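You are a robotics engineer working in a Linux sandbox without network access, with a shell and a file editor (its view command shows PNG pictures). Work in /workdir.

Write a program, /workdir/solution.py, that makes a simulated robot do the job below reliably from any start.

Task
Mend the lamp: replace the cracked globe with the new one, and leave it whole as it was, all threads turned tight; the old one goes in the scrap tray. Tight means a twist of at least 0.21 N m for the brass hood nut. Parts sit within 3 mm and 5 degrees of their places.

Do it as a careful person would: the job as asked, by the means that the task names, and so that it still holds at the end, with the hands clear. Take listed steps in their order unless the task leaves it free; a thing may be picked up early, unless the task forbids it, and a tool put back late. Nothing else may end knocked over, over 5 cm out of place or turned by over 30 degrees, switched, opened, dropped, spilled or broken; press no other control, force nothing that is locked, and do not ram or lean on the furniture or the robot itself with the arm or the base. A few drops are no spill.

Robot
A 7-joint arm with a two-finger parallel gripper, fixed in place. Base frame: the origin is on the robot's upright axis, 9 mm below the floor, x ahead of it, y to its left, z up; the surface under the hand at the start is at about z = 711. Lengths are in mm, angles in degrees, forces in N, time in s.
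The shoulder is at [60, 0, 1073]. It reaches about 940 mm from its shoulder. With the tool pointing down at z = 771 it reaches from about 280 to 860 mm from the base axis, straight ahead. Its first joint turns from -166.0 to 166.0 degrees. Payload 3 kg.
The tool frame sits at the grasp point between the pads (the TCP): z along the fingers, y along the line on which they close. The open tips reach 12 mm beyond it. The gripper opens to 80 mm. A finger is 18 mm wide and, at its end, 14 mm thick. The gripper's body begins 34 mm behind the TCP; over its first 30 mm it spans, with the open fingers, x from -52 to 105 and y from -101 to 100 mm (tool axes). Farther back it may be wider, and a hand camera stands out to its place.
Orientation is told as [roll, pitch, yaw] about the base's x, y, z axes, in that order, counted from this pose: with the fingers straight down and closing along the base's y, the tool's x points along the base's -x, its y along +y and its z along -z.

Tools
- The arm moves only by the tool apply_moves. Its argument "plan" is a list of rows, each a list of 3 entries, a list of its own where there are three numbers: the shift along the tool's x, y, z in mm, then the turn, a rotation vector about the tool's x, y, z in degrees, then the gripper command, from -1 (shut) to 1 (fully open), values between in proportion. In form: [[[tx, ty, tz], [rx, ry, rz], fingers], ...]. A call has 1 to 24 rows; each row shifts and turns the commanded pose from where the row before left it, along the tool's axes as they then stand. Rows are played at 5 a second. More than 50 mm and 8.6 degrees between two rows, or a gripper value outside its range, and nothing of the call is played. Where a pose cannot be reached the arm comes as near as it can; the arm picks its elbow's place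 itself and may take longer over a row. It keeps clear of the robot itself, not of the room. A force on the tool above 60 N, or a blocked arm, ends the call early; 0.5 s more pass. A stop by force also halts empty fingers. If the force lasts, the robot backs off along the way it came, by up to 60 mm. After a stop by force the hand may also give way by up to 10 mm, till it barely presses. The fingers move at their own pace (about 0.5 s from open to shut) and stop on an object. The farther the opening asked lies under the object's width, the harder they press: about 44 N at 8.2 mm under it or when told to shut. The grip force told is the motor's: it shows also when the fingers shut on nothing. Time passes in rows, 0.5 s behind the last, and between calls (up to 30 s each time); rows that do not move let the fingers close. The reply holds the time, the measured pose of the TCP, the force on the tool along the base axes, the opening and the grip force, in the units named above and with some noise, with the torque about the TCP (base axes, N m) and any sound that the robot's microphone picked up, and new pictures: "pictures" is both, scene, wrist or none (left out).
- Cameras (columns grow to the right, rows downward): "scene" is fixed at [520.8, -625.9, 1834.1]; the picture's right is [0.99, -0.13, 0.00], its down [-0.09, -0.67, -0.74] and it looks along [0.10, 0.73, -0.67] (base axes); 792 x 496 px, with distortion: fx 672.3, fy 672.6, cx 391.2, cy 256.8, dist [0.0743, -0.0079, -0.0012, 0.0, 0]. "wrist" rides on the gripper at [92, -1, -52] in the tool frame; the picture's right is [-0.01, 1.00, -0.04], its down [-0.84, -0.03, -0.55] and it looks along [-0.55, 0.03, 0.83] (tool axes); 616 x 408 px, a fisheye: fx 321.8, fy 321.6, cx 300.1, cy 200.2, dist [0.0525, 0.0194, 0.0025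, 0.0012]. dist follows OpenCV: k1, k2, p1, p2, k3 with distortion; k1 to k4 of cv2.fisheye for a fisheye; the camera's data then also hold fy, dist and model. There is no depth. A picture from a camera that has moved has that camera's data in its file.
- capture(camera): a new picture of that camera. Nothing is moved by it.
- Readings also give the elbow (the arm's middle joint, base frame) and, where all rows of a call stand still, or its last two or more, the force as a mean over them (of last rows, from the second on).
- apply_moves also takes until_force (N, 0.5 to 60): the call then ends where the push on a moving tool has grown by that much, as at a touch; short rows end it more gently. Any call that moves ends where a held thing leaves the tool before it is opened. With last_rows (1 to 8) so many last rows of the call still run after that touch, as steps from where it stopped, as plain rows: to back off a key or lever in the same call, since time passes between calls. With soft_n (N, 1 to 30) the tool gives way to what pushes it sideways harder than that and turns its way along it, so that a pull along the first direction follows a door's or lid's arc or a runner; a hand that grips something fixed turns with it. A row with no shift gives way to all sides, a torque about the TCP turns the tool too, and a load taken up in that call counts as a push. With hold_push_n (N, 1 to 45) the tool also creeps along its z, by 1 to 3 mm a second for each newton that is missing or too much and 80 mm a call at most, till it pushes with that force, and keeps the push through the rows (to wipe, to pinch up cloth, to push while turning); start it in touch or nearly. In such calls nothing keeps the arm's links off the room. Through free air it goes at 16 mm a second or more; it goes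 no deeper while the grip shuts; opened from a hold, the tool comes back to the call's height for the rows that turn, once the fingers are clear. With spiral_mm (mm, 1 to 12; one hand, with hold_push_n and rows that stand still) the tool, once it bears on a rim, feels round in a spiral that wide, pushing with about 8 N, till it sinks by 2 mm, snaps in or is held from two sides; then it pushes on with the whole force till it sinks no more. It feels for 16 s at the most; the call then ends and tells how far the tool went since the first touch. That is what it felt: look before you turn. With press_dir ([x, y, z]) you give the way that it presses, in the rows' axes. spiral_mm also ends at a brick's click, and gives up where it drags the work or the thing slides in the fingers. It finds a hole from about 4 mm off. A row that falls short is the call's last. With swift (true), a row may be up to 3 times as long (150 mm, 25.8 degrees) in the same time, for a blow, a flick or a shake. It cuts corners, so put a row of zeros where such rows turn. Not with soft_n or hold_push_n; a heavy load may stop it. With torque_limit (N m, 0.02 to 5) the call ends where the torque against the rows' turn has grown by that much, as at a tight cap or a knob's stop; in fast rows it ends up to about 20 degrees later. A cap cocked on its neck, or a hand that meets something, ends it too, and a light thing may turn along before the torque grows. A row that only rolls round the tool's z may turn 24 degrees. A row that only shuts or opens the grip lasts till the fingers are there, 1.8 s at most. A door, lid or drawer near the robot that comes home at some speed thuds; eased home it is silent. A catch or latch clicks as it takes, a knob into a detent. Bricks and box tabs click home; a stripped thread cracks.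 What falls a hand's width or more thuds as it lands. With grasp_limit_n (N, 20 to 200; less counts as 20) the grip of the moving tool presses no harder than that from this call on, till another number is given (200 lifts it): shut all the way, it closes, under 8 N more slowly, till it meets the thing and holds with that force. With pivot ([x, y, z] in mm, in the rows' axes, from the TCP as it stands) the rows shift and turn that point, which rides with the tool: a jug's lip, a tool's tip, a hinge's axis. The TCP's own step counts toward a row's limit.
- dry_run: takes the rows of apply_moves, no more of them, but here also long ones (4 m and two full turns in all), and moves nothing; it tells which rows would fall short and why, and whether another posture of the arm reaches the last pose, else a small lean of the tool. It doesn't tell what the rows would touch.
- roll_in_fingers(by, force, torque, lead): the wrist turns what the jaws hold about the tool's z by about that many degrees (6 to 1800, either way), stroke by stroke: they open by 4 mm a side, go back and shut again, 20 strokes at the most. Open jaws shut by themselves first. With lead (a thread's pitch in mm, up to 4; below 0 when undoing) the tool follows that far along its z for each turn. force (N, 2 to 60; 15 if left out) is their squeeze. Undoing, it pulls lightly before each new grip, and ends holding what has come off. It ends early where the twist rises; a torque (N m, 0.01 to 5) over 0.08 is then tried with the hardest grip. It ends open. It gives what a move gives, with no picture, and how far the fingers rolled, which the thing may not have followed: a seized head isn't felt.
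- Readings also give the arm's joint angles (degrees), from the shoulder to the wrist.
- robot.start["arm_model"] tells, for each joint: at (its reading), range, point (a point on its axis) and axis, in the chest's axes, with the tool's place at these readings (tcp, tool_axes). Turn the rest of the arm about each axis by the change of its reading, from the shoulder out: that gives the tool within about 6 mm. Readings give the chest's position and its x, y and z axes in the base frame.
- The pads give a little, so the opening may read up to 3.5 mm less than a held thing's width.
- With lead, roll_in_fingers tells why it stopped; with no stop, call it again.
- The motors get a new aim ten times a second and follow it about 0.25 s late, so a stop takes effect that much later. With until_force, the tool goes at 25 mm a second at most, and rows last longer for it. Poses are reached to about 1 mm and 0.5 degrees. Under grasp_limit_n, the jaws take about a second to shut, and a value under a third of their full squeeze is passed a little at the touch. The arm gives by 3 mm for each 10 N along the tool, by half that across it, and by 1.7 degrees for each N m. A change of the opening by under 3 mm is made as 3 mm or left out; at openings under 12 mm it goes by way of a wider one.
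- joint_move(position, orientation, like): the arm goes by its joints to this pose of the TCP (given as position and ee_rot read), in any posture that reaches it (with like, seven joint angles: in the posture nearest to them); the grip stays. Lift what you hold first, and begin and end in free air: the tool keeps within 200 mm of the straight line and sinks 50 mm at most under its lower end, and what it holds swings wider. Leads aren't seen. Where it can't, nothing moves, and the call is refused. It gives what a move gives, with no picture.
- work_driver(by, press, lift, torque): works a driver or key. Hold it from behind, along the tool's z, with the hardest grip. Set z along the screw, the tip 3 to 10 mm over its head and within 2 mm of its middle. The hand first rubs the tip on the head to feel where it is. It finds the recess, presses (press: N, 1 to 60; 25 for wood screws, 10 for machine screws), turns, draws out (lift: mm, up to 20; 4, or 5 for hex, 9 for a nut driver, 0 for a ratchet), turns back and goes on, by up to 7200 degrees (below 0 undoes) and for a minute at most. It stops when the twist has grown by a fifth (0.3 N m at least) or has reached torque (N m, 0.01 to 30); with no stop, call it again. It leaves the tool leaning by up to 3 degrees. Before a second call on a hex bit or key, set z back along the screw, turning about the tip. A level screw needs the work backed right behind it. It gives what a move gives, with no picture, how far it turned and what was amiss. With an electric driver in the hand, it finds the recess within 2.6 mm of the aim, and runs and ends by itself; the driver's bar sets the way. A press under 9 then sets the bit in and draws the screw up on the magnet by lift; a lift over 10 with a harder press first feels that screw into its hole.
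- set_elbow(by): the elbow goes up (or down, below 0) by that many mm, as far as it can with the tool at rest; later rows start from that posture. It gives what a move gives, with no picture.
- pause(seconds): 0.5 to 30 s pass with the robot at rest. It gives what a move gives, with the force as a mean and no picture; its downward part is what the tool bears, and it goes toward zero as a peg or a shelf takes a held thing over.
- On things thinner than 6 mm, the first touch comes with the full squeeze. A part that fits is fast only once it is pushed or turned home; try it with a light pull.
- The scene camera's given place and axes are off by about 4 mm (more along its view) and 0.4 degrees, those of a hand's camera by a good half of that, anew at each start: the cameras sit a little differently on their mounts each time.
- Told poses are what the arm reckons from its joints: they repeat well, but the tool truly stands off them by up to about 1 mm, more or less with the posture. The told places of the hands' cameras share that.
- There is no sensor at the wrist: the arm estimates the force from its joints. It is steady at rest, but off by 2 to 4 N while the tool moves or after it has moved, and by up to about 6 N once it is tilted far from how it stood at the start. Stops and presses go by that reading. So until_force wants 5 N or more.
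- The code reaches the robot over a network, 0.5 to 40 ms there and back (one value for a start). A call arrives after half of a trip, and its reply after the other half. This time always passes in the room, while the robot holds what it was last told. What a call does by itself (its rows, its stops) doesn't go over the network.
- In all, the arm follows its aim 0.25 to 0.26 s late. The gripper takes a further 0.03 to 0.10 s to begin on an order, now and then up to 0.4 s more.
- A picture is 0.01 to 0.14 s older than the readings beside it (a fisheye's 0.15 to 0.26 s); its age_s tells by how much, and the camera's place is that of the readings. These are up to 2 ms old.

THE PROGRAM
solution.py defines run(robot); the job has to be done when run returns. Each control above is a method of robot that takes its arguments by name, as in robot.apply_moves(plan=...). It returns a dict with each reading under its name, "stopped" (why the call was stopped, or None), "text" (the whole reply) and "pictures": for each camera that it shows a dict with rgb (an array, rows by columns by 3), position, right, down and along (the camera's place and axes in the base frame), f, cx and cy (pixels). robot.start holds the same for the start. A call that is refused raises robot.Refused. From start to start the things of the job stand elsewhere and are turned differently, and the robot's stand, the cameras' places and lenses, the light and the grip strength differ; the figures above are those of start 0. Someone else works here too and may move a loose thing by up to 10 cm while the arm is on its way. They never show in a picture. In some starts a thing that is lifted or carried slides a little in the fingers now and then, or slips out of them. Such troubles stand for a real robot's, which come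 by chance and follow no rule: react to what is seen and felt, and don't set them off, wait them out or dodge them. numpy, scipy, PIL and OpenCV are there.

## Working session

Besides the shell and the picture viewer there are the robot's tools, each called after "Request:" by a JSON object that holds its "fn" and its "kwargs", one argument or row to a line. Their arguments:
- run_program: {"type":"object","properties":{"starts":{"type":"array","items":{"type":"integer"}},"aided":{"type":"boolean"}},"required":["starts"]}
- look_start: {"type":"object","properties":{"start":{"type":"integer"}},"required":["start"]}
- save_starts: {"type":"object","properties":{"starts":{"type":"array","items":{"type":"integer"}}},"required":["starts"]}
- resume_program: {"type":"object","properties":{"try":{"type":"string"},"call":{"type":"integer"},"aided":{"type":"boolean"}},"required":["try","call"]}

Start 0 reads:
time: 0.0
position: [256.3, 411.8, 1179.9]
ee_rot: [0.0, 0.0, 0.0]
ft_force: [0.0, 0.0, 0.0]
wrist_torque: [-0.01, -0.02, -0.02]
grip_width: 80.0
grasp_force: 0.0
joint angles: [62.8, -18.9, 1.5, 122.8, 0.5, 76.2, 64.1]
elbow: [47.1, -20.9, 1399.0]
chest position: [0.0, 0.0, 1072.9]
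chest axes: [[1.0, 0.0, 0.0], [0.0, 1.0, 0.0], [0.0, 0.0, 1.0]]
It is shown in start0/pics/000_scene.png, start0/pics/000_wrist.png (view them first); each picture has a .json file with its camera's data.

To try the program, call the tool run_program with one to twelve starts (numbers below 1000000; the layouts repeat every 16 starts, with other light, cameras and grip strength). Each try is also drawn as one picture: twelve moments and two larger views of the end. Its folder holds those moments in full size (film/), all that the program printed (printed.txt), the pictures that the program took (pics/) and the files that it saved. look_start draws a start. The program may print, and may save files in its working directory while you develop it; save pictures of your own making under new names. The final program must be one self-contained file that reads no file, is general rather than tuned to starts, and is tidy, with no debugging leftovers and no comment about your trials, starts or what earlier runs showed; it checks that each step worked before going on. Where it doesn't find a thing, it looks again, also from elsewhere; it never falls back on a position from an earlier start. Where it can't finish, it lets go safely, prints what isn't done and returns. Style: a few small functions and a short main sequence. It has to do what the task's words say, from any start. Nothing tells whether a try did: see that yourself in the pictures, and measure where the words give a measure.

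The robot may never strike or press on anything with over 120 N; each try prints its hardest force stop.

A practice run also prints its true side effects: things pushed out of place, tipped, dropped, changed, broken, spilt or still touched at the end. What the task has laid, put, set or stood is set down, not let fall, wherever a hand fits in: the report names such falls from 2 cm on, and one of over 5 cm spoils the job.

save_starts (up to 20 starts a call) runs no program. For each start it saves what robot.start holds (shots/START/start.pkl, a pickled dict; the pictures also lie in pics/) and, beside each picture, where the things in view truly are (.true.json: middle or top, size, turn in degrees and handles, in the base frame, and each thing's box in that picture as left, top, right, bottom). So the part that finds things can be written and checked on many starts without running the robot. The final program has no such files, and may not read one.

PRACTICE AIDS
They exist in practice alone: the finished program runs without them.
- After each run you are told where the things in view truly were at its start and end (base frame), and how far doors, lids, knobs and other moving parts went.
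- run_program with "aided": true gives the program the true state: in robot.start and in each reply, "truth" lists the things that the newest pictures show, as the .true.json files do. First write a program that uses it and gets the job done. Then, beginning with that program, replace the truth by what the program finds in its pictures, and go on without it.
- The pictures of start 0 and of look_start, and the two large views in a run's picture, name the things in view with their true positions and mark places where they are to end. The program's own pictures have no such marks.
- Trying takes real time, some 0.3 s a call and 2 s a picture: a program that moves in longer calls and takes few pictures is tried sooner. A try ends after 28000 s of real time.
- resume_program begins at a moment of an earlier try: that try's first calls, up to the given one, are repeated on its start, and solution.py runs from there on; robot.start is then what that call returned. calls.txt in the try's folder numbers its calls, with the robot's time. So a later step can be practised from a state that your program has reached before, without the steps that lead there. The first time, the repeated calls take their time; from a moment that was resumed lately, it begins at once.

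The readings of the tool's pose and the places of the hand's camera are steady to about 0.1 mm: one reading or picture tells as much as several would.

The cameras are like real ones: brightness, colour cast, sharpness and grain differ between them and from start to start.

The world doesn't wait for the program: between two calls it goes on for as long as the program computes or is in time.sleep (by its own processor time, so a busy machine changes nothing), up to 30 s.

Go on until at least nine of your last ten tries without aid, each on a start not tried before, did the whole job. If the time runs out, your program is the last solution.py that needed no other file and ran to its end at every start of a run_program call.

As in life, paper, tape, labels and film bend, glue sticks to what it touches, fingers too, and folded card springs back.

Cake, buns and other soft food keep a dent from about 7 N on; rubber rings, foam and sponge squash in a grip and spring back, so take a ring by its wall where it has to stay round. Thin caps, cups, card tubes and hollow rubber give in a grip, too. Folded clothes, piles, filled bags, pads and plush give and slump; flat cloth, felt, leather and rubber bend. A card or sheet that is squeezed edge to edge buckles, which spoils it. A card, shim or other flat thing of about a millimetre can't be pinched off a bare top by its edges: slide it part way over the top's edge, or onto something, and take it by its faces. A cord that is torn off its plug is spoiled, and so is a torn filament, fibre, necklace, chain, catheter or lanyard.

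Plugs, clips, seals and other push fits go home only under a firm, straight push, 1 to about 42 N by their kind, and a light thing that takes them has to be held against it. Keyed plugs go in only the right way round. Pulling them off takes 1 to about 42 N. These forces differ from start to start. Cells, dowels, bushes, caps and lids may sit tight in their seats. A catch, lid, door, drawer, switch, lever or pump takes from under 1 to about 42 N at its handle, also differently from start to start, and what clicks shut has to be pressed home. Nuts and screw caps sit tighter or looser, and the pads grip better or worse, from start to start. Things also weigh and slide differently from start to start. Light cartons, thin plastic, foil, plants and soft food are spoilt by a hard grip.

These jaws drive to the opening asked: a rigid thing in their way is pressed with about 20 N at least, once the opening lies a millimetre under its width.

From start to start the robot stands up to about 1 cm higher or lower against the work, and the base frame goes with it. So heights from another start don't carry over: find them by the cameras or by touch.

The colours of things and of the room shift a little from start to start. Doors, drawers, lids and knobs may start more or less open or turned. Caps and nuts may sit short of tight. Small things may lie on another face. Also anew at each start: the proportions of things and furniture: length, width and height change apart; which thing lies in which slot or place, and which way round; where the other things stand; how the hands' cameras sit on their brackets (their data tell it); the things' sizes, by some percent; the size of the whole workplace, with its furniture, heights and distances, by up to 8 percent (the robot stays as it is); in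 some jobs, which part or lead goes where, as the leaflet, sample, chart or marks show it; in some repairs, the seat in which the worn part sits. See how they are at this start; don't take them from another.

```bash
cd /workdir && ls -laR . | head -50 && cat start0/pics/*.json; nproc; python3 -V
```

```text
.:
total 16
drwxr-xr-x  4 agent agent 4096 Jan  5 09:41 .
drwxr-xr-x 22 root  root  4096 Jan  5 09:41 ..
drwxr-xr-x  2 agent agent 4096 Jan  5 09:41 pics
drwxr-xr-x  3 agent agent 4096 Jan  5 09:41 start0

./pics:
total 8
drwxr-xr-x 2 agent agent 4096 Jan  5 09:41 .
drwxr-xr-x 4 agent agent 4096 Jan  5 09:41 ..

./start0:
total 12
drwxr-xr-x 3 agent agent 4096 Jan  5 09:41 .
drwxr-xr-x 4 agent agent 4096 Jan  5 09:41 ..
drwxr-xr-x 2 agent agent 4096 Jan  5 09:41 pics

./start0/pics:
total 944
drwxr-xr-x 2 agent agent   4096 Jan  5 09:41 .
drwxr-xr-x 3 agent agent   4096 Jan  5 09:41 ..
-rw-r--r-- 1 agent agent    273 Jan  1  1970 000_scene.json
-rw-r--r-- 1 agent agent 585318 Jan  1  1970 000_scene.png
-rw-r--r-- 1 agent agent    269 Jan  1  1970 000_wrist.json
-rw-r--r-- 1 agent agent 364517 Jan  1  1970 000_wrist.png
{"position": [520.8, -625.9, 1834.1], "right": [0.9911, -0.1331, 0.0], "down": [-0.0894, -0.6655, -0.7411], "along": [0.0986, 0.7345, -0.6714], "f": 672.3, "cx": 391.2, "cy": 256.8, "fy": 672.6, "dist": [0.0743, -0.0079, -0.0012, 0.0, 0], "model": "radial", "age_s": 0.028}{"position": [163.7, 411.4, 1231.4], "right": [0.0098, 0.9992, 0.0396], "down": [0.8348, -0.03, 0.5498], "along": [0.5505, 0.0277, -0.8343], "f": 321.8, "cx": 300.1, "cy": 200.2, "fy": 321.6, "dist": [0.0525, 0.0194, 0.0025, 0.0012], "model": "fisheye", "age_s": 0.225}2
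Python 3.13.15
```

View /workdir/start0/pics/000_scene.png

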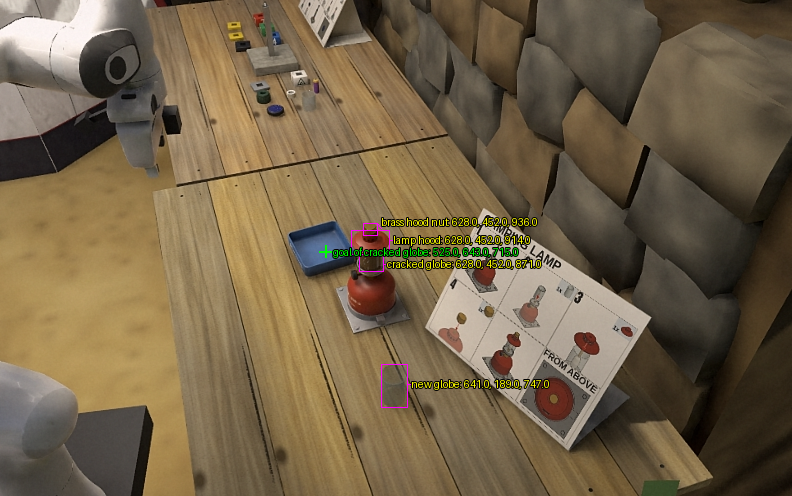

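View /workdir/start0/pics/000_wrist.png

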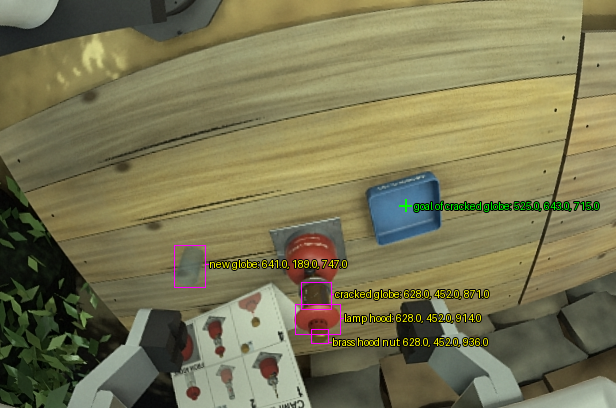

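Request:
{"fn": "save_starts", "kwargs": {
  "starts": [0,1,2,3,4,5,6,7,8,9,10,11,12,13,14,15]
}}

```text
shots/0: start.pkl, pics/000_scene.true.json, pics/000_wrist.true.json
shots/1: start.pkl, pics/000_scene.true.json, pics/000_wrist.true.json
shots/2: start.pkl, pics/000_scene.true.json, pics/000_wrist.true.json
shots/3: start.pkl, pics/000_scene.true.json, pics/000_wrist.true.json
shots/4: start.pkl, pics/000_scene.true.json, pics/000_wrist.true.json
shots/5: start.pkl, pics/000_scene.true.json, pics/000_wrist.true.json
shots/6: start.pkl, pics/000_scene.true.json, pics/000_wrist.true.json
shots/7: start.pkl, pics/000_scene.true.json, pics/000_wrist.true.json
shots/8: start.pkl, pics/000_scene.true.json, pics/000_wrist.true.json
shots/9: start.pkl, pics/000_scene.true.json, pics/000_wrist.true.json
shots/10: start.pkl, pics/000_scene.true.json, pics/000_wrist.true.json
shots/11: start.pkl, pics/000_scene.true.json, pics/000_wrist.true.json
shots/12: start.pkl, pics/000_scene.true.json, pics/000_wrist.true.json
shots/13: start.pkl, pics/000_scene.true.json, pics/000_wrist.true.json
shots/14: start.pkl, pics/000_scene.true.json, pics/000_wrist.true.json
shots/15: start.pkl, pics/000_scene.true.json, pics/000_wrist.true.json
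```

```bash
cd /workdir && ls -R shots/0 && cat shots/0/pics/*.true.json; python3 -c "
import pickle
d=pickle.load(open('shots/0/start.pkl','rb'))
for k,v in d.items():
    if k=='pictures':
        for c,p in v.items(): print(c,{a:(b if a!='rgb' else b.shape) for a,b in p.items()})
    else: print(k,repr(v))
"
```

```text
shots/0:
pics
start.pkl

shots/0/pics:
000_scene.json
000_scene.png
000_scene.true.json
000_wrist.json
000_wrist.png
000_wrist.true.json
{"time_s": 0.0, "things": [{"name": "new globe", "centre": [641.0, 189.0, 747.0], "size": [52.0, 52.0, 73.0], "yaw": -40.0, "tilt": 0, "foot_top_z": [711.0, 784.0], "box": [381, 364, 407, 407]}, {"name": "lamp hood", "centre": [628.0, 452.0, 914.0], "size": [80.0, 80.0, 26.0], "yaw": -79.0, "tilt": 0, "foot_top_z": [901.0, 927.0], "box": [351, 230, 389, 254]}, {"name": "brass hood nut", "centre": [628.0, 452.0, 936.0], "size": [26.0, 26.0, 17.0], "yaw": -79.0, "tilt": 0, "foot_top_z": [927.0, 945.0], "box": [363, 223, 377, 235]}, {"name": "cracked globe", "centre": [628.0, 452.0, 871.0], "size": [52.0, 52.0, 73.0], "yaw": -79.0, "tilt": 0, "foot_top_z": [834.0, 907.0], "box": [359, 251, 383, 271]}, {"name": "scrap tray", "top": [525.0, 643.0, 715.0], "size": [128.0, 117.0], "yaw": -73.0}]}{"time_s": 0.0, "things": [{"name": "new globe", "centre": [641.0, 189.0, 747.0], "size": [52.0, 52.0, 73.0], "yaw": -40.0, "tilt": 0, "foot_top_z": [711.0, 784.0], "box": [174, 245, 205, 287]}, {"name": "lamp hood", "centre": [628.0, 452.0, 914.0], "size": [80.0, 80.0, 26.0], "yaw": -79.0, "tilt": 0, "foot_top_z": [901.0, 927.0], "box": [295, 304, 340, 334]}, {"name": "brass hood nut", "centre": [628.0, 452.0, 936.0], "size": [26.0, 26.0, 17.0], "yaw": -79.0, "tilt": 0, "foot_top_z": [927.0, 945.0], "box": [311, 329, 328, 343]}, {"name":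 "cracked globe", "centre": [628.0, 452.0, 871.0], "size": [52.0, 52.0, 73.0], "yaw": -79.0, "tilt": 0, "foot_top_z": [834.0, 907.0], "box": [301, 282, 331, 309]}, {"name": "scrap tray", "top": [525.0, 643.0, 715.0], "size": [128.0, 117.0], "yaw": -73.0}]}stopped None
text 'time: 0.0\nposition: [256.3, 411.8, 1179.9]\nee_rot: [0.0, 0.0, 0.0]\nft_force: [0.0, 0.0, 0.0]\nwrist_torque: [-0.01, -0.02, -0.02]\ngrip_width: 80.0\ngrasp_force: 0.0\njoint angles: [62.8, -18.9, 1.5, 122.8, 0.5, 76.2, 64.1]\nelbow: [47.1, -20.9, 1399.0]\nchest position: [0.0, 0.0, 1072.9]\nchest axes: [[1.0, 0.0, 0.0], [0.0, 1.0, 0.0], [0.0, 0.0, 1.0]]'
time 0.0
position [256.3, 411.8, 1179.9]
ee_rot [0.0, 0.0, 0.0]
ft_force [0.0, 0.0, 0.0]
wrist_torque [-0.01, -0.02, -0.02]
grip_width 80.0
grasp_force 0.0
joint angles [62.8, -18.9, 1.5, 122.8, 0.5, 76.2, 64.1]
elbow [47.1, -20.9, 1399.0]
chest position [0.0, 0.0, 1072.9]
chest axes [[1.0, 0.0, 0.0], [0.0, 1.0, 0.0], [0.0, 0.0, 1.0]]
scene {'position': array([ 520.8, -625.9, 1834.1]), 'right': array([ 0.9911, -0.1331,  0.    ]), 'down': array([-0.0894, -0.6655, -0.7411]), 'along': array([ 0.0986,  0.7345, -0.6714]), 'f': 672.3, 'cx': 391.2, 'cy': 256.8, 'fy': 672.6, 'dist': array([ 0.0743, -0.0079, -0.0012,  0.    ,  0.    ]), 'model': 'radial', 'age_s': 0.028, 'rgb': (496, 792, 3)}
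wrist {'position': array([ 163.7,  411.4, 1231.4]), 'right': array([0.0098, 0.9992, 0.0396]), 'down': array([ 0.8348, -0.03  ,  0.5498]), 'along': array([ 0.5505,  0.0277, -0.8343]), 'f': 321.8, 'cx': 300.1, 'cy': 200.2, 'fy': 321.6, 'dist': array([0.0525, 0.0194, 0.0025, 0.0012]), 'model': 'fisheye', 'age_s': 0.225, 'rgb': (408, 616, 3)}
arm_model {'at': [62.8, -18.93, 1.49, 122.78, 0.48, 76.16, 64.07], 'range': [[-164.0, 164.0], [-99.0, 99.0], [-164.0, 164.0], [6.0, 174.0], [-164.0, 164.0], [-33.0, 179.0], [-209.0, 119.0]], 'point': [[60.0, 0.0, 0.0], [60.0, 0.0, 0.0], [13.1, -91.2, 298.9], [46.9, -20.8, 325.7], [217.8, 332.6, 313.9], [217.8, 332.6, 313.9], [256.3, 411.7, 206.9]], 'axis': [[0.0, 0.0, 1.0], [-0.8894, 0.4571, 0.0], [-0.1483, -0.2886, 0.9459], [-0.9004, 0.4351, -0.0084], [0.4243, 0.8733, -0.2393], [-0.8995, 0.4369, -0.0003], [0.0003, -0.0002, -1.0]], 'slides': [False, False, False, False, False, False, False], 'tcp': [256.3, 411.7, 106.9], 'tool_axes': [[-1.0, -0.0004, -0.0003], [-0.0004, 1.0, -0.0002], [0.0003, -0.0002, -1.0]]}
```

```bash
cd /workdir && python3 -c "
import pickle,json,numpy as np
from PIL import Image
for s in range(16):
    d=pickle.load(open(f'shots/{s}/start.pkl','rb'))
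    print(s,d['position'],d['ee_rot'],d['joint angles'],d['chest position'],d['pictures']['scene']['position'],d['pictures']['scene']['rgb'].shape,d['pictures']['wrist']['rgb'].shape,d['pictures']['wrist']['position']-d['position'],d['pictures']['wrist']['along'],d['pictures']['wrist']['f'])
    seen={}
    for c in ('scene','wrist'):
        for t in json.load(open(f'shots/{s}/pics/000_{c}.true.json'))['things']:
            seen.setdefault(t['name'],[t,[]])[1].append(c)
    for n,(t,c) in seen.items(): print('    ',n,t.get('centre',t.get('top')),t['size'],t['yaw'],t.get('tilt'),t.get('foot_top_z'),c)
for c in ('scene','wrist'):
  for k in range(4):
    ims=[pickle.load(open(f'shots/{s}/start.pkl','rb'))['pictures'][c]['rgb'] for s in range(4*k,4*k+4)]
    Image.fromarray(np.vstack([np.hstack(ims[:2]),np.hstack(ims[2:])])).save(f'pics/m_{c}{k}.png')
"
```

```text
0 [256.3, 411.8, 1179.9] [0.0, 0.0, 0.0] [62.8, -18.9, 1.5, 122.8, 0.5, 76.2, 64.1] [0.0, 0.0, 1072.9] [ 520.8 -625.9 1834.1] (496, 792, 3) (408, 616, 3) [-92.6  -0.4  51.5] [ 0.5505  0.0277 -0.8343] 321.8
     new globe [641.0, 189.0, 747.0] [52.0, 52.0, 73.0] -40.0 0 [711.0, 784.0] ['scene', 'wrist']
     lamp hood [628.0, 452.0, 914.0] [80.0, 80.0, 26.0] -79.0 0 [901.0, 927.0] ['scene', 'wrist']
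     brass hood nut [628.0, 452.0, 936.0] [26.0, 26.0, 17.0] -79.0 0 [927.0, 945.0] ['scene', 'wrist']
     cracked globe [628.0, 452.0, 871.0] [52.0, 52.0, 73.0] -79.0 0 [834.0, 907.0] ['scene', 'wrist']
     scrap tray [525.0, 643.0, 715.0] [128.0, 117.0] -73.0 None None ['scene', 'wrist']
1 [404.1, -2.9, 1156.2] [0.0, -0.1, 0.1] [-0.2, -39.4, -0.2, 142.5, -0.1, 76.9, -0.4] [0.2, 0.0, 1073.1] [  -5.5  836.4 1535.5] (496, 792, 3) (408, 616, 3) [-87.2  -0.2  53.8] [ 0.5691  0.0311 -0.8217] 320.5
     new globe [620.0, 170.0, 783.0] [51.0, 51.0, 68.0] -15.0 0 [749.0, 817.0] ['scene', 'wrist']
     lamp hood [630.0, 358.0, 939.0] [79.0, 79.0, 25.0] -50.0 0 [927.0, 952.0] ['scene', 'wrist']
     brass hood nut [630.0, 358.0, 960.0] [26.0, 26.0, 16.0] -50.0 0 [952.0, 968.0] ['scene', 'wrist']
     cracked globe [630.0, 358.0, 899.0] [51.0, 51.0, 68.0] -50.0 0 [864.0, 933.0] ['scene', 'wrist']
     scrap tray [531.0, 660.0, 753.0] [129.0, 114.0] -18.0 None None ['scene', 'wrist']
2 [467.2, 27.5, 1098.9] [0.0, 0.0, 0.0] [2.9, -25.7, 0.9, 140.7, 0.4, 65.0, 3.5] [0.2, -0.1, 1072.9] [ 450.1 -762.5 1468.5] (496, 792, 3) (408, 616, 3) [-90.5   3.   52.3] [ 0.6309  0.0041 -0.7759] 286.4
     new globe [662.0, -168.0, 716.0] [48.0, 48.0, 68.0] -168.0 0 [682.0, 750.0] ['scene', 'wrist']
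     lamp hood [644.0, -33.0, 872.0] [73.0, 73.0, 25.0] -91.0 0 [860.0, 884.0] ['scene', 'wrist']
     brass hood nut [644.0, -33.0, 892.0] [24.0, 24.0, 16.0] -91.0 0 [884.0, 900.0] ['scene', 'wrist']
     cracked globe [644.0, -33.0, 831.0] [48.0, 48.0, 68.0] -91.0 0 [797.0, 865.0] ['scene', 'wrist']
     scrap tray [594.0, 157.0, 686.0] [114.0, 108.0] -53.0 None None ['scene', 'scene', 'wrist', 'wrist']
3 [417.4, 172.4, 1179.4] [0.0, 0.0, 0.0] [21.8, -29.6, 3.2, 132.0, 1.6, 77.5, 24.2] [-0.0, -0.1, 1073.1] [ 786.2 -563.5 1440.2] (496, 792, 3) (408, 616, 3) [-84.3  -3.6  49.9] [ 0.5615  0.0172 -0.8273] 310.2
     new globe [717.0, 209.0, 745.0] [53.0, 53.0, 76.0] 83.0 0 [708.0, 783.0] ['scene', 'wrist']
     lamp hood [667.0, 340.0, 919.0] [82.0, 82.0, 27.0] -48.0 0 [905.0, 933.0] ['scene', 'wrist']
     brass hood nut [667.0, 340.0, 942.0] [26.0, 26.0, 18.0] -48.0 0 [933.0, 951.0] ['scene', 'wrist']
     cracked globe [667.0, 340.0, 874.0] [53.0, 53.0, 76.0] -48.0 0 [836.0, 912.0] ['scene', 'wrist']
     scrap tray [420.0, 595.0, 712.0] [132.0, 117.0] -33.0 None None ['scene', 'wrist']
4 [419.1, 215.8, 1218.4] [0.0, -0.1, 0.1] [27.1, -25.4, 3.1, 122.9, 1.4, 82.4, 29.6] [-0.0, -0.0, 1073.0] [-121.2  700.  1490. ] (496, 792, 3) (408, 616, 3) [-84.9   2.2  51.7] [ 0.6165 -0.0332 -0.7867] 283.4
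     new globe [755.0, 222.0, 793.0] [53.0, 53.0, 76.0] 77.0 0 [755.0, 831.0] ['scene', 'wrist']
     lamp hood [629.0, 418.0, 968.0] [82.0, 82.0, 28.0] -51.0 0 [954.0, 982.0] ['scene', 'wrist']
     brass hood nut [629.0, 418.0, 991.0] [27.0, 27.0, 18.0] -51.0 0 [982.0, 1000.0] ['scene', 'wrist']
     cracked globe [629.0, 418.0, 923.0] [53.0, 53.0, 76.0] -51.0 0 [884.0, 961.0] ['scene', 'wrist']
     scrap tray [434.0, 611.0, 759.0] [125.0, 112.0] -42.0 None None ['scene', 'wrist']
5 [65.8, 420.7, 1283.6] [0.0, 0.0, 0.0] [66.8, -24.5, 16.9, 111.2, 6.9, 92.3, 82.5] [0.0, 0.1, 1072.9] [ 727.2 -177.4 1910.4] (496, 792, 3) (408, 616, 3) [-95.8   6.1  54. ] [ 0.5706  0.0231 -0.821 ] 303.1
     new globe [798.0, 318.0, 858.0] [57.0, 57.0, 76.0] -117.0 0 [820.0, 896.0] ['scene', 'wrist']
     lamp hood [609.0, 477.0, 1031.0] [88.0, 88.0, 27.0] -39.0 0 [1018.0, 1045.0] ['scene', 'wrist']
     brass hood nut [609.0, 477.0, 1054.0] [29.0, 29.0, 18.0] -39.0 0 [1045.0, 1063.0] ['scene', 'wrist']
     cracked globe [609.0, 477.0, 986.0] [57.0, 57.0, 76.0] -39.0 0 [948.0, 1024.0] ['scene', 'wrist']
     scrap tray [341.0, 737.0, 824.0] [124.0, 130.0] -71.0 None None ['scene', 'wrist']
6 [272.2, 489.0, 1137.0] [0.0, 0.0, 0.0] [66.0, -4.8, 0.5, 114.4, 0.0, 70.5, 66.5] [-0.2, -0.1, 1073.0] [ 674.8 -657.2 1629.4] (496, 792, 3) (408, 616, 3) [-88.8   4.2  48.3] [ 0.549   0.0478 -0.8345] 323.6
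     new globe [755.0, 238.0, 688.0] [50.0, 50.0, 65.0] 147.0 0 [655.0, 721.0] ['scene', 'wrist']
     lamp hood [662.0, 340.0, 838.0] [77.0, 77.0, 24.0] -57.0 0 [826.0, 849.0] ['scene', 'wrist']
     brass hood nut [662.0, 340.0, 857.0] [25.0, 25.0, 15.0] -57.0 0 [849.0, 865.0] ['scene', 'wrist']
     cracked globe [662.0, 340.0, 799.0] [50.0, 50.0, 65.0] -57.0 0 [766.0, 831.0] ['scene', 'wrist']
     scrap tray [478.0, 604.0, 659.0] [111.0, 110.0] -65.0 None None ['scene', 'wrist']
7 [510.4, -36.7, 1186.9] [0.0, 0.0, 0.1] [-1.4, -19.8, -2.8, 122.5, -1.0, 77.2, -3.9] [0.0, 0.1, 1073.1] [ 188.4 -911.1 1951.2] (496, 792, 3) (408, 616, 3) [-85.3   5.5  49.3] [ 0.5519 -0.0661 -0.8313] 317.1
     new globe [676.0, -427.0, 770.0] [46.0, 46.0, 69.0] 75.0 0 [736.0, 805.0] ['scene', 'wrist']
     lamp hood [726.0, -232.0, 929.0] [71.0, 71.0, 25.0] -96.0 0 [917.0, 942.0] ['scene', 'wrist']
     brass hood nut [726.0, -232.0, 950.0] [23.0, 23.0, 16.0] -96.0 0 [942.0, 958.0] ['scene', 'wrist']
     cracked globe [726.0, -232.0, 888.0] [46.0, 46.0, 69.0] -96.0 0 [853.0, 922.0] ['scene', 'wrist']
     scrap tray [671.0, 95.0, 740.0] [125.0, 117.0] -127.0 None None ['scene', 'wrist']
8 [400.1, 246.8, 1135.3] [-0.1, 0.0, 0.1] [35.0, -24.6, 0.9, 134.4, 0.3, 70.3, 35.6] [-0.3, 0.0, 1072.9] [-258.6  504.8 1485.5] (496, 792, 3) (408, 616, 3) [-82.8   3.6  49. ] [ 5.816e-01 -1.000e-04 -8.135e-01] 298.6
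     new globe [476.0, 528.0, 683.0] [50.0, 50.0, 72.0] -24.0 0 [647.0, 719.0] ['scene', 'wrist']
     lamp hood [384.0, 376.0, 849.0] [77.0, 77.0, 26.0] -44.0 0 [836.0, 862.0] ['scene', 'wrist']
     brass hood nut [384.0, 376.0, 871.0] [25.0, 25.0, 17.0] -44.0 0 [862.0, 879.0] ['scene', 'wrist']
     cracked globe [384.0, 376.0, 806.0] [50.0, 50.0, 72.0] -44.0 0 [770.0, 842.0] ['scene', 'wrist']
     scrap tray [302.0, 611.0, 651.0] [120.0, 106.0] -73.0 None None ['scene', 'wrist']
9 [134.5, 409.2, 1138.3] [0.0, 0.0, 0.1] [78.4, -25.6, 1.1, 134.8, 0.5, 70.8, 79.1] [-0.2, -0.1, 1073.2] [ 761.5 -400.6 1452.7] (496, 792, 3) (408, 616, 3) [-85.7   3.2  51.4] [ 0.5458  0.0585 -0.8359] 290.9
     new globe [669.0, 350.0, 755.0] [54.0, 54.0, 76.0] -166.0 0 [717.0, 793.0] ['scene', 'wrist']
     lamp hood [588.0, 468.0, 930.0] [83.0, 83.0, 28.0] -42.0 0 [916.0, 944.0] ['scene', 'wrist']
     brass hood nut [588.0, 468.0, 953.0] [27.0, 27.0, 18.0] -42.0 0 [944.0, 962.0] ['scene', 'wrist']
     cracked globe [588.0, 468.0, 884.0] [54.0, 54.0, 76.0] -42.0 0 [846.0, 923.0] ['scene', 'wrist']
     scrap tray [478.0, 688.0, 721.0] [126.0, 125.0] -28.0 None None ['scene', 'wrist']
10 [43.0, 496.0, 1078.8] [0.0, 0.0, -0.1] [58.7, -10.7, 31.9, 127.7, 6.4, 61.6, 87.1] [-0.0, -0.1, 1073.0] [ 338.8 -138.1 1549.2] (496, 792, 3) (408, 616, 3) [-86.1  -2.8  51.3] [ 0.4904 -0.0626 -0.8693] 305.6
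     new globe [578.0, 514.0, 713.0] [45.0, 45.0, 65.0] -90.0 0 [680.0, 745.0] ['scene', 'wrist']
     lamp hood [538.0, 635.0, 862.0] [69.0, 69.0, 24.0] -39.0 0 [850.0, 874.0] ['scene', 'wrist']
     brass hood nut [538.0, 635.0, 882.0] [22.0, 22.0, 15.0] -39.0 0 [874.0, 889.0] ['scene', 'wrist']
     cracked globe [538.0, 635.0, 823.0] [45.0, 45.0, 65.0] -39.0 0 [791.0, 856.0] ['scene', 'wrist']
     scrap tray [320.0, 723.0, 684.0] [109.0, 100.0] 12.0 None None ['scene', 'wrist']
11 [-1.1, 485.4, 1121.9] [0.2, 0.0, -0.1] [55.1, -15.8, 38.7, 124.4, 10.5, 68.2, 88.9] [-0.0, 0.1, 1073.0] [ 840.  -520.4 1723. ] (496, 792, 3) (408, 616, 3) [-86.6   4.2  53.4] [ 0.5822 -0.0393 -0.8121] 298.4
     new globe [614.0, 319.0, 703.0] [46.0, 46.0, 65.0] -35.0 0 [670.0, 735.0] ['scene', 'wrist']
     lamp hood [546.0, 565.0, 852.0] [71.0, 71.0, 24.0] -38.0 0 [841.0, 864.0] ['scene', 'wrist']
     brass hood nut [546.0, 565.0, 872.0] [23.0, 23.0, 15.0] -38.0 0 [864.0, 880.0] ['scene', 'wrist']
     cracked globe [546.0, 565.0, 813.0] [46.0, 46.0, 65.0] -38.0 0 [781.0, 846.0] ['scene', 'wrist']
     scrap tray [343.0, 676.0, 674.0] [112.0, 115.0] -53.0 None None ['scene', 'wrist']
12 [335.3, -229.4, 1275.3] [0.0, 0.0, 0.2] [-28.6, -34.5, -7.5, 121.2, -4.3, 93.1, -35.3] [0.1, 0.1, 1073.0] [ 328.1  574.4 1812.7] (496, 792, 3) (408, 616, 3) [-92.    1.8  54. ] [ 0.552  -0.0201 -0.8335] 315.5
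     new globe [581.0, -158.0, 816.0] [53.0, 53.0, 80.0] 88.0 0 [777.0, 856.0] ['scene', 'wrist']
     lamp hood [713.0, -20.0, 999.0] [82.0, 82.0, 29.0] -85.0 0 [985.0, 1014.0] ['scene', 'wrist']
     brass hood nut [713.0, -20.0, 1023.0] [27.0, 27.0, 19.0] -85.0 0 [1013.0, 1032.0] ['scene', 'wrist']
     cracked globe [713.0, -20.0, 952.0] [53.0, 53.0, 80.0] -85.0 0 [912.0, 991.0] ['scene', 'wrist']
     scrap tray [695.0, 342.0, 781.0] [126.0, 121.0] -45.0 None None ['scene', 'wrist']
13 [414.3, 79.4, 1295.3] [0.0, 0.0, 0.0] [3.6, -32.6, 6.0, 116.9, 3.3, 95.5, 9.0] [0.2, 0.0, 1072.9] [ -86.8  357.6 1877.4] (496, 792, 3) (408, 616, 3) [-87.6  -0.7  53.6] [ 0.5287  0.0385 -0.848 ] 292.8
     new globe [573.0, 336.0, 868.0] [57.0, 57.0, 81.0] -38.0 0 [828.0, 908.0] ['scene', 'wrist']
     lamp hood [451.0, 445.0, 1053.0] [87.0, 87.0, 29.0] -38.0 0 [1038.0, 1067.0] ['scene', 'wrist']
     brass hood nut [451.0, 445.0, 1077.0] [28.0, 28.0, 19.0] -38.0 0 [1067.0, 1086.0] ['scene', 'wrist']
     cracked globe [451.0, 445.0, 1005.0] [57.0, 57.0, 81.0] -38.0 0 [964.0, 1045.0] ['scene', 'wrist']
     scrap tray [253.0, 523.0, 832.0] [137.0, 115.0] -76.0 None None ['scene', 'wrist']
14 [168.3, -425.2, 1283.3] [0.0, 0.0, -0.1] [-71.4, -20.1, -3.4, 108.6, -1.2, 91.5, -74.4] [0.0, 0.0, 1073.0] [ 483.3  105.2 1789.6] (496, 792, 3) (408, 616, 3) [-88.3   5.2  52.8] [ 0.6181 -0.0619 -0.7837] 328.9
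     new globe [319.0, -679.0, 837.0] [51.0, 51.0, 76.0] 36.0 0 [799.0, 875.0] ['scene', 'wrist']
     lamp hood [395.0, -557.0, 1012.0] [79.0, 79.0, 28.0] -129.0 0 [998.0, 1026.0] ['scene', 'wrist']
     brass hood nut [395.0, -557.0, 1035.0] [26.0, 26.0, 18.0] -129.0 0 [1026.0, 1044.0] ['scene', 'wrist']
     cracked globe [395.0, -557.0, 966.0] [51.0, 51.0, 76.0] -129.0 0 [928.0, 1004.0] ['scene', 'wrist']
     scrap tray [595.0, -282.0, 803.0] [137.0, 120.0] -103.0 None None ['scene', 'wrist']
15 [170.2, 348.9, 1150.5] [0.1, -0.1, -0.1] [69.6, -35.2, 2.4, 140.4, 1.4, 74.7, 71.3] [-0.0, -0.0, 1073.1] [-5.0000e-01  6.6550e+02  1.5515e+03] (496, 792, 3) (408, 616, 3) [-87.    3.6  50.1] [ 0.549   0.0376 -0.835 ] 297.5
     new globe [756.0, 265.0, 709.0] [49.0, 49.0, 74.0] -14.0 0 [672.0, 746.0] ['scene', 'wrist']
     lamp hood [685.0, 370.0, 880.0] [76.0, 76.0, 27.0] -48.0 0 [866.0, 893.0] ['scene', 'wrist']
     brass hood nut [685.0, 370.0, 902.0] [25.0, 25.0, 18.0] -48.0 0 [893.0, 911.0] ['scene', 'wrist']
     cracked globe [685.0, 370.0, 835.0] [49.0, 49.0, 74.0] -48.0 0 [798.0, 872.0] ['scene', 'wrist']
     scrap tray [413.0, 465.0, 676.0] [120.0, 112.0] -57.0 None None ['scene', 'wrist']
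```

View /workdir/pics/m_scene0.png

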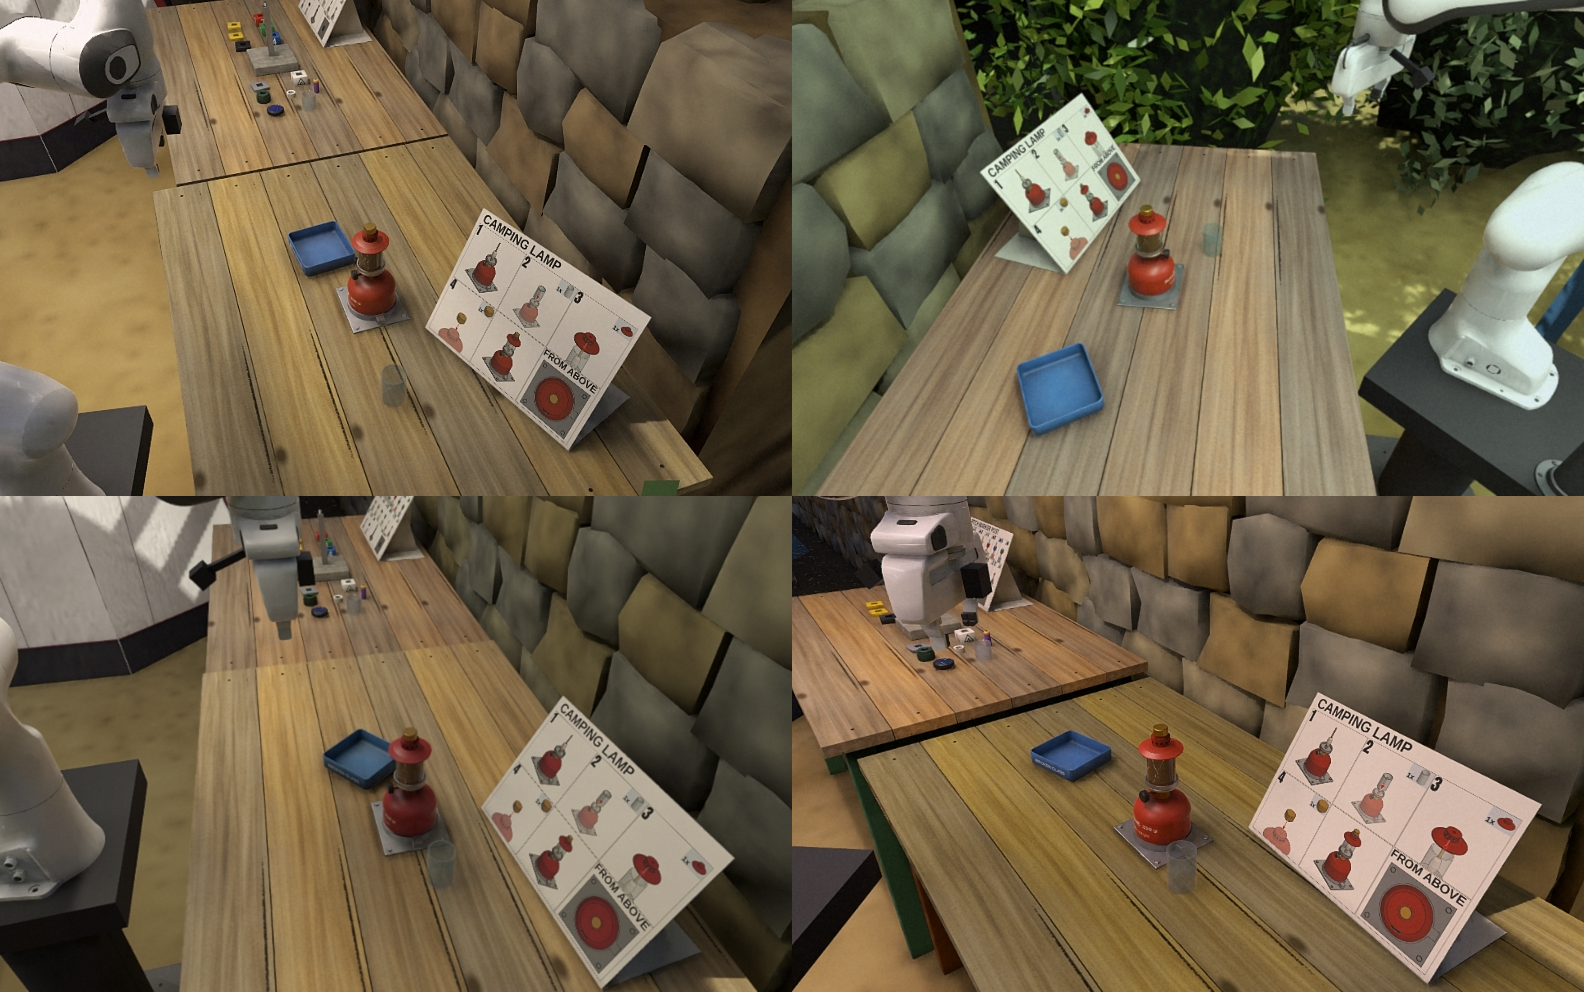

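View /workdir/pics/m_scene1.png

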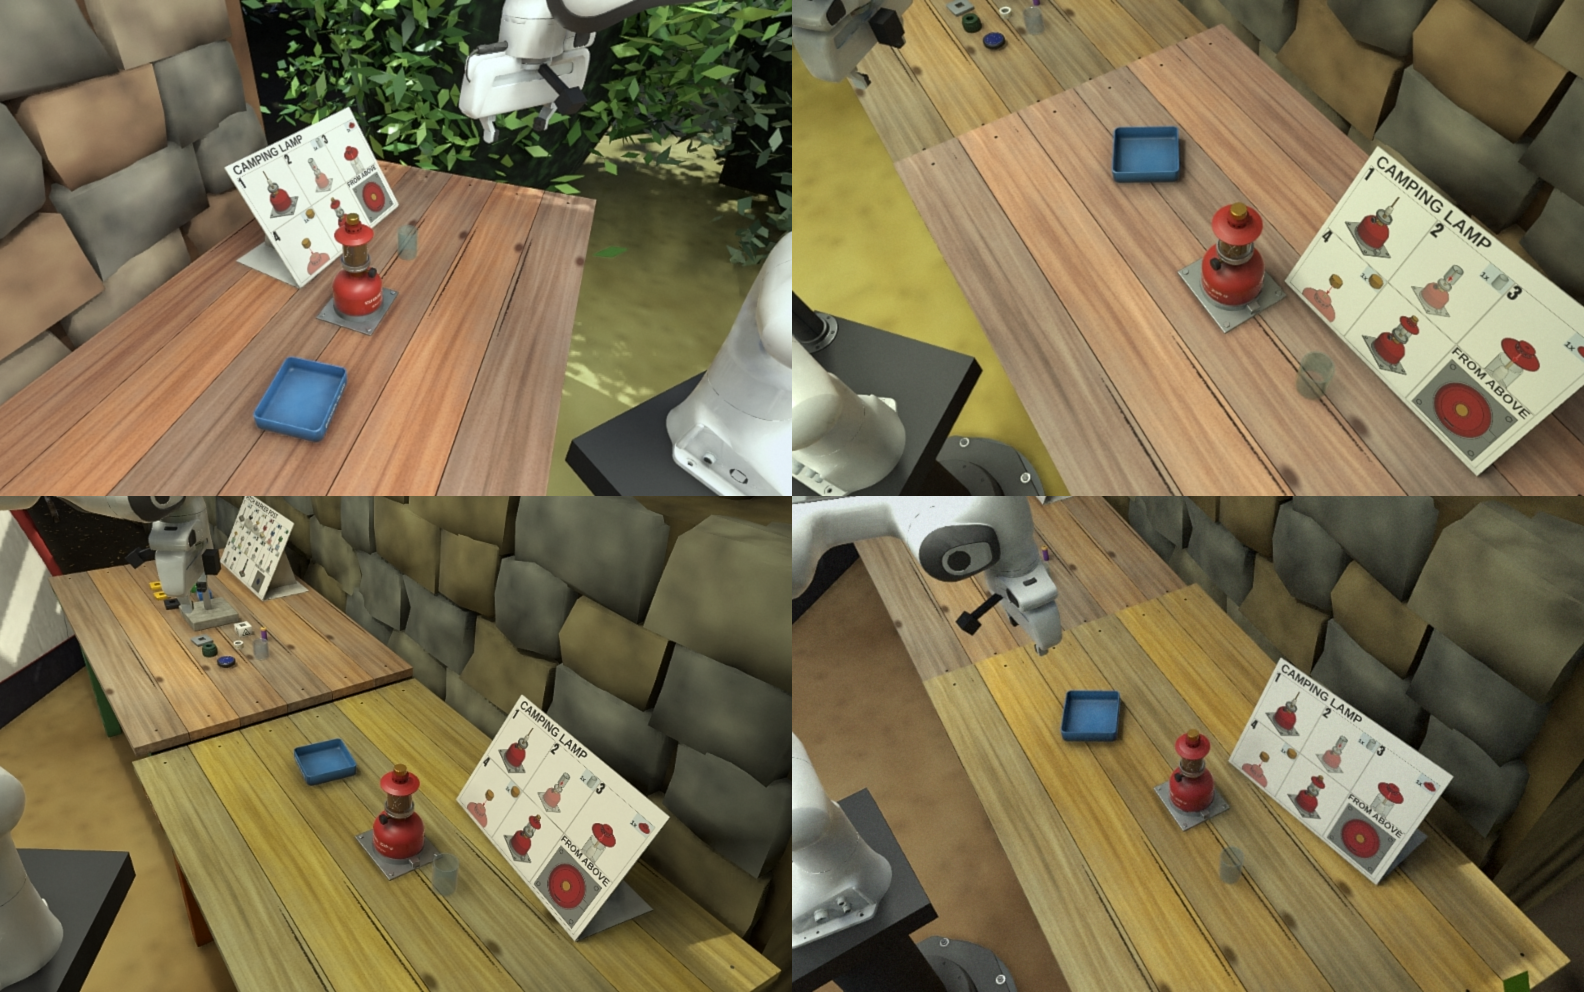

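View /workdir/pics/m_scene2.png

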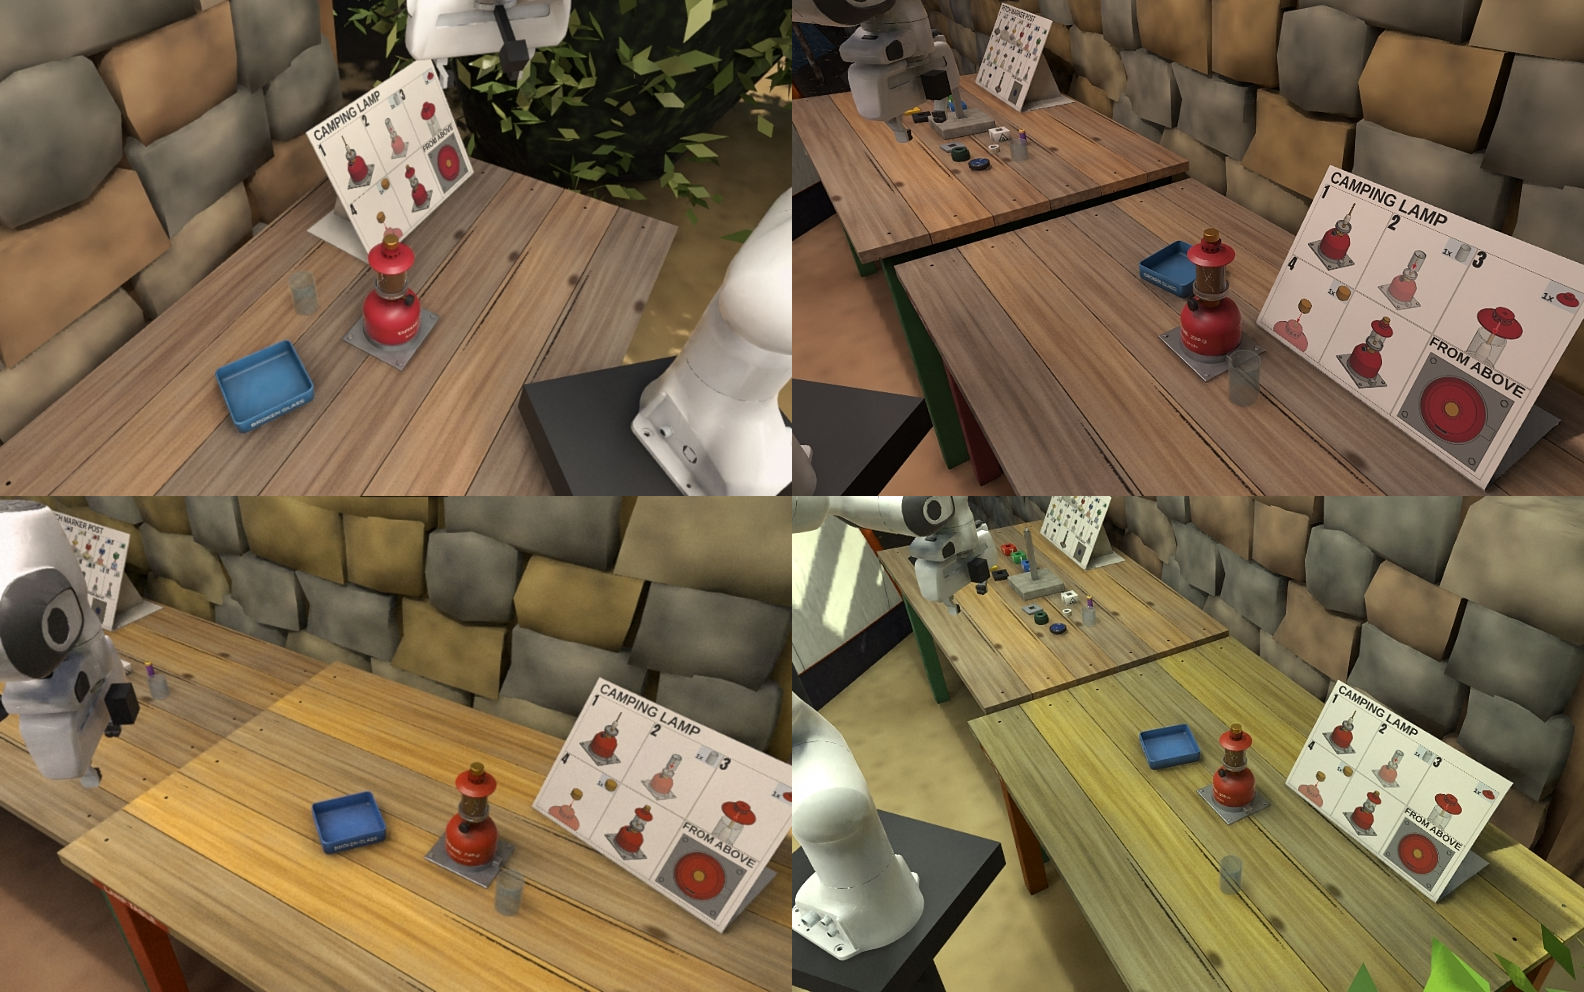

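View /workdir/pics/m_scene3.png

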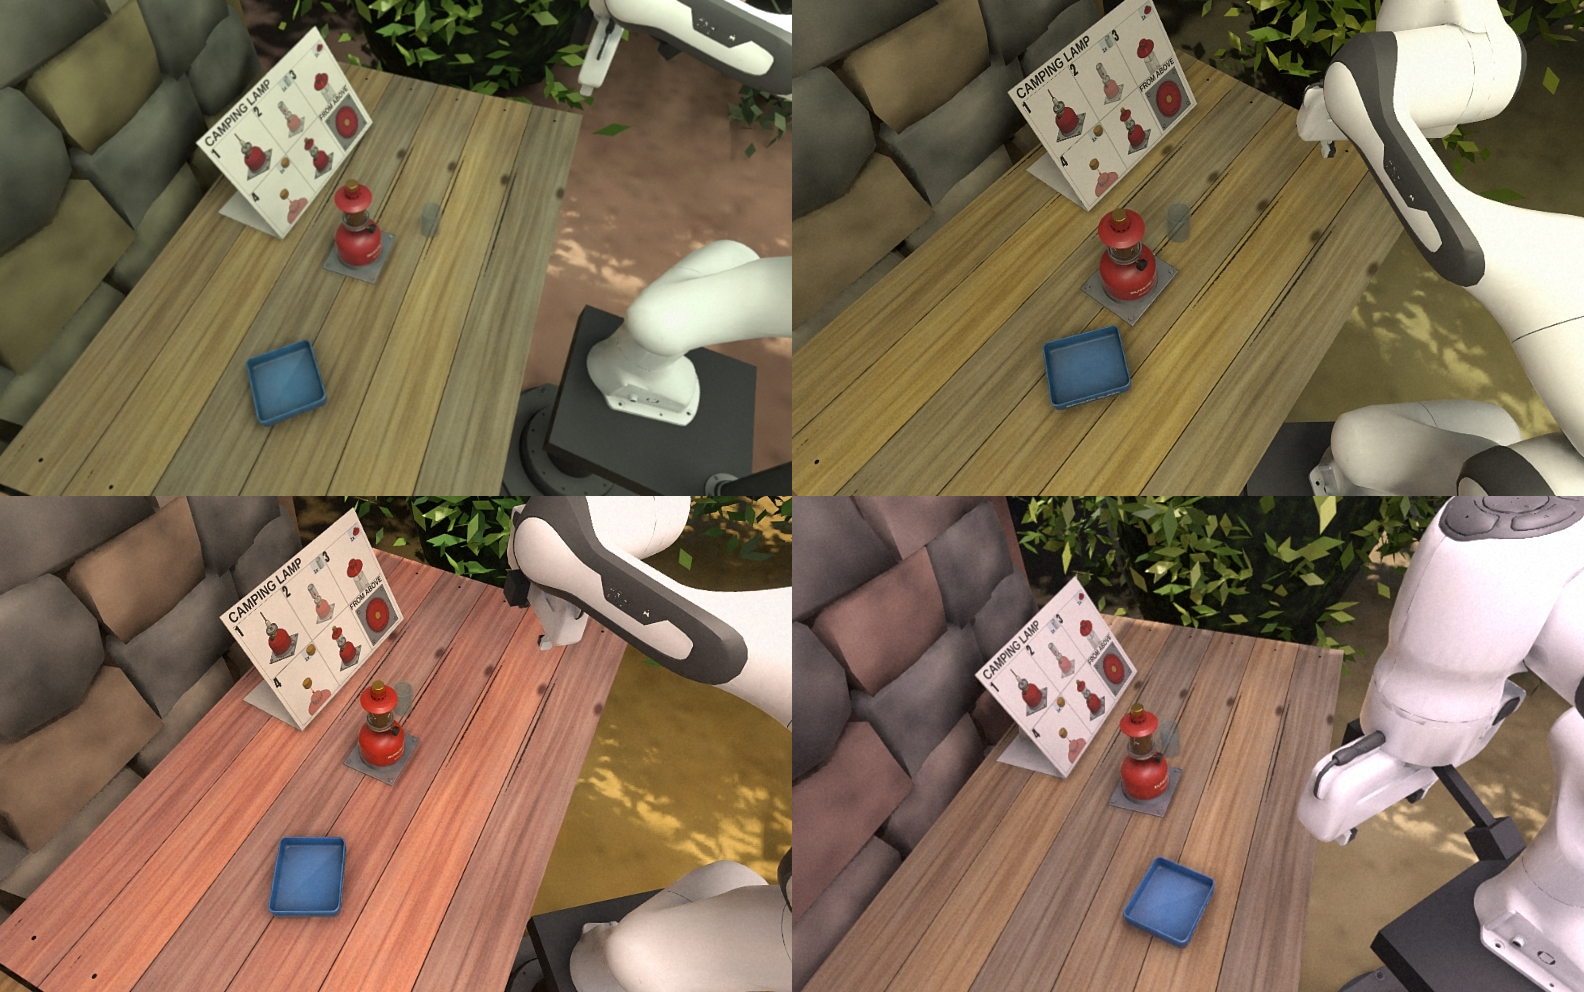

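```bash
cd /workdir && python3 -c "
import pickle,json,numpy as np,cv2
from PIL import Image
ims=[cv2.resize(pickle.load(open(f'shots/{s}/start.pkl','rb'))['pictures']['wrist']['rgb'],(400,265),interpolation=cv2.INTER_AREA) for s in range(16)]
Image.fromarray(np.vstack([np.hstack(ims[4*k:4*k+4]) for k in range(4)])).save('pics/m_w.png')
im=pickle.load(open(f'shots/9/start.pkl','rb'))['pictures']['scene']['rgb'][160:496,340:792]
Image.fromarray(cv2.resize(im,None,fx=3,fy=3,interpolation=cv2.INTER_CUBIC)).save('pics/z.png')
"; cat shots/2/pics/000_scene.true.json
```

```text
{"time_s": 0.0, "things": [{"name": "new globe", "centre": [662.0, -168.0, 716.0], "size": [48.0, 48.0, 68.0], "yaw": -168.0, "tilt": 0, "foot_top_z": [682.0, 750.0], "box": [426, 344, 456, 393]}, {"name": "lamp hood", "centre": [644.0, -33.0, 872.0], "size": [73.0, 73.0, 25.0], "yaw": -91.0, "tilt": 0, "foot_top_z": [860.0, 884.0], "box": [388, 240, 432, 268]}, {"name": "brass hood nut", "centre": [644.0, -33.0, 892.0], "size": [24.0, 24.0, 16.0], "yaw": -91.0, "tilt": 0, "foot_top_z": [884.0, 900.0], "box": [403, 231, 417, 245]}, {"name": "cracked globe", "centre": [644.0, -33.0, 831.0], "size": [48.0, 48.0, 68.0], "yaw": -91.0, "tilt": 0, "foot_top_z": [797.0, 865.0], "box": [396, 266, 424, 289]}, {"name": "scrap tray", "top": [594.0, 157.0, 686.0], "size": [114.0, 108.0], "yaw": -53.0}, {"name": "scrap tray", "centre": [594.0, 157.0, 699.0], "size": [127.0, 121.0, 34.0], "yaw": -53.0, "tilt": 0, "foot_top_z": [682.0, 716.0], "box": [323, 232, 396, 294]}]}
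```

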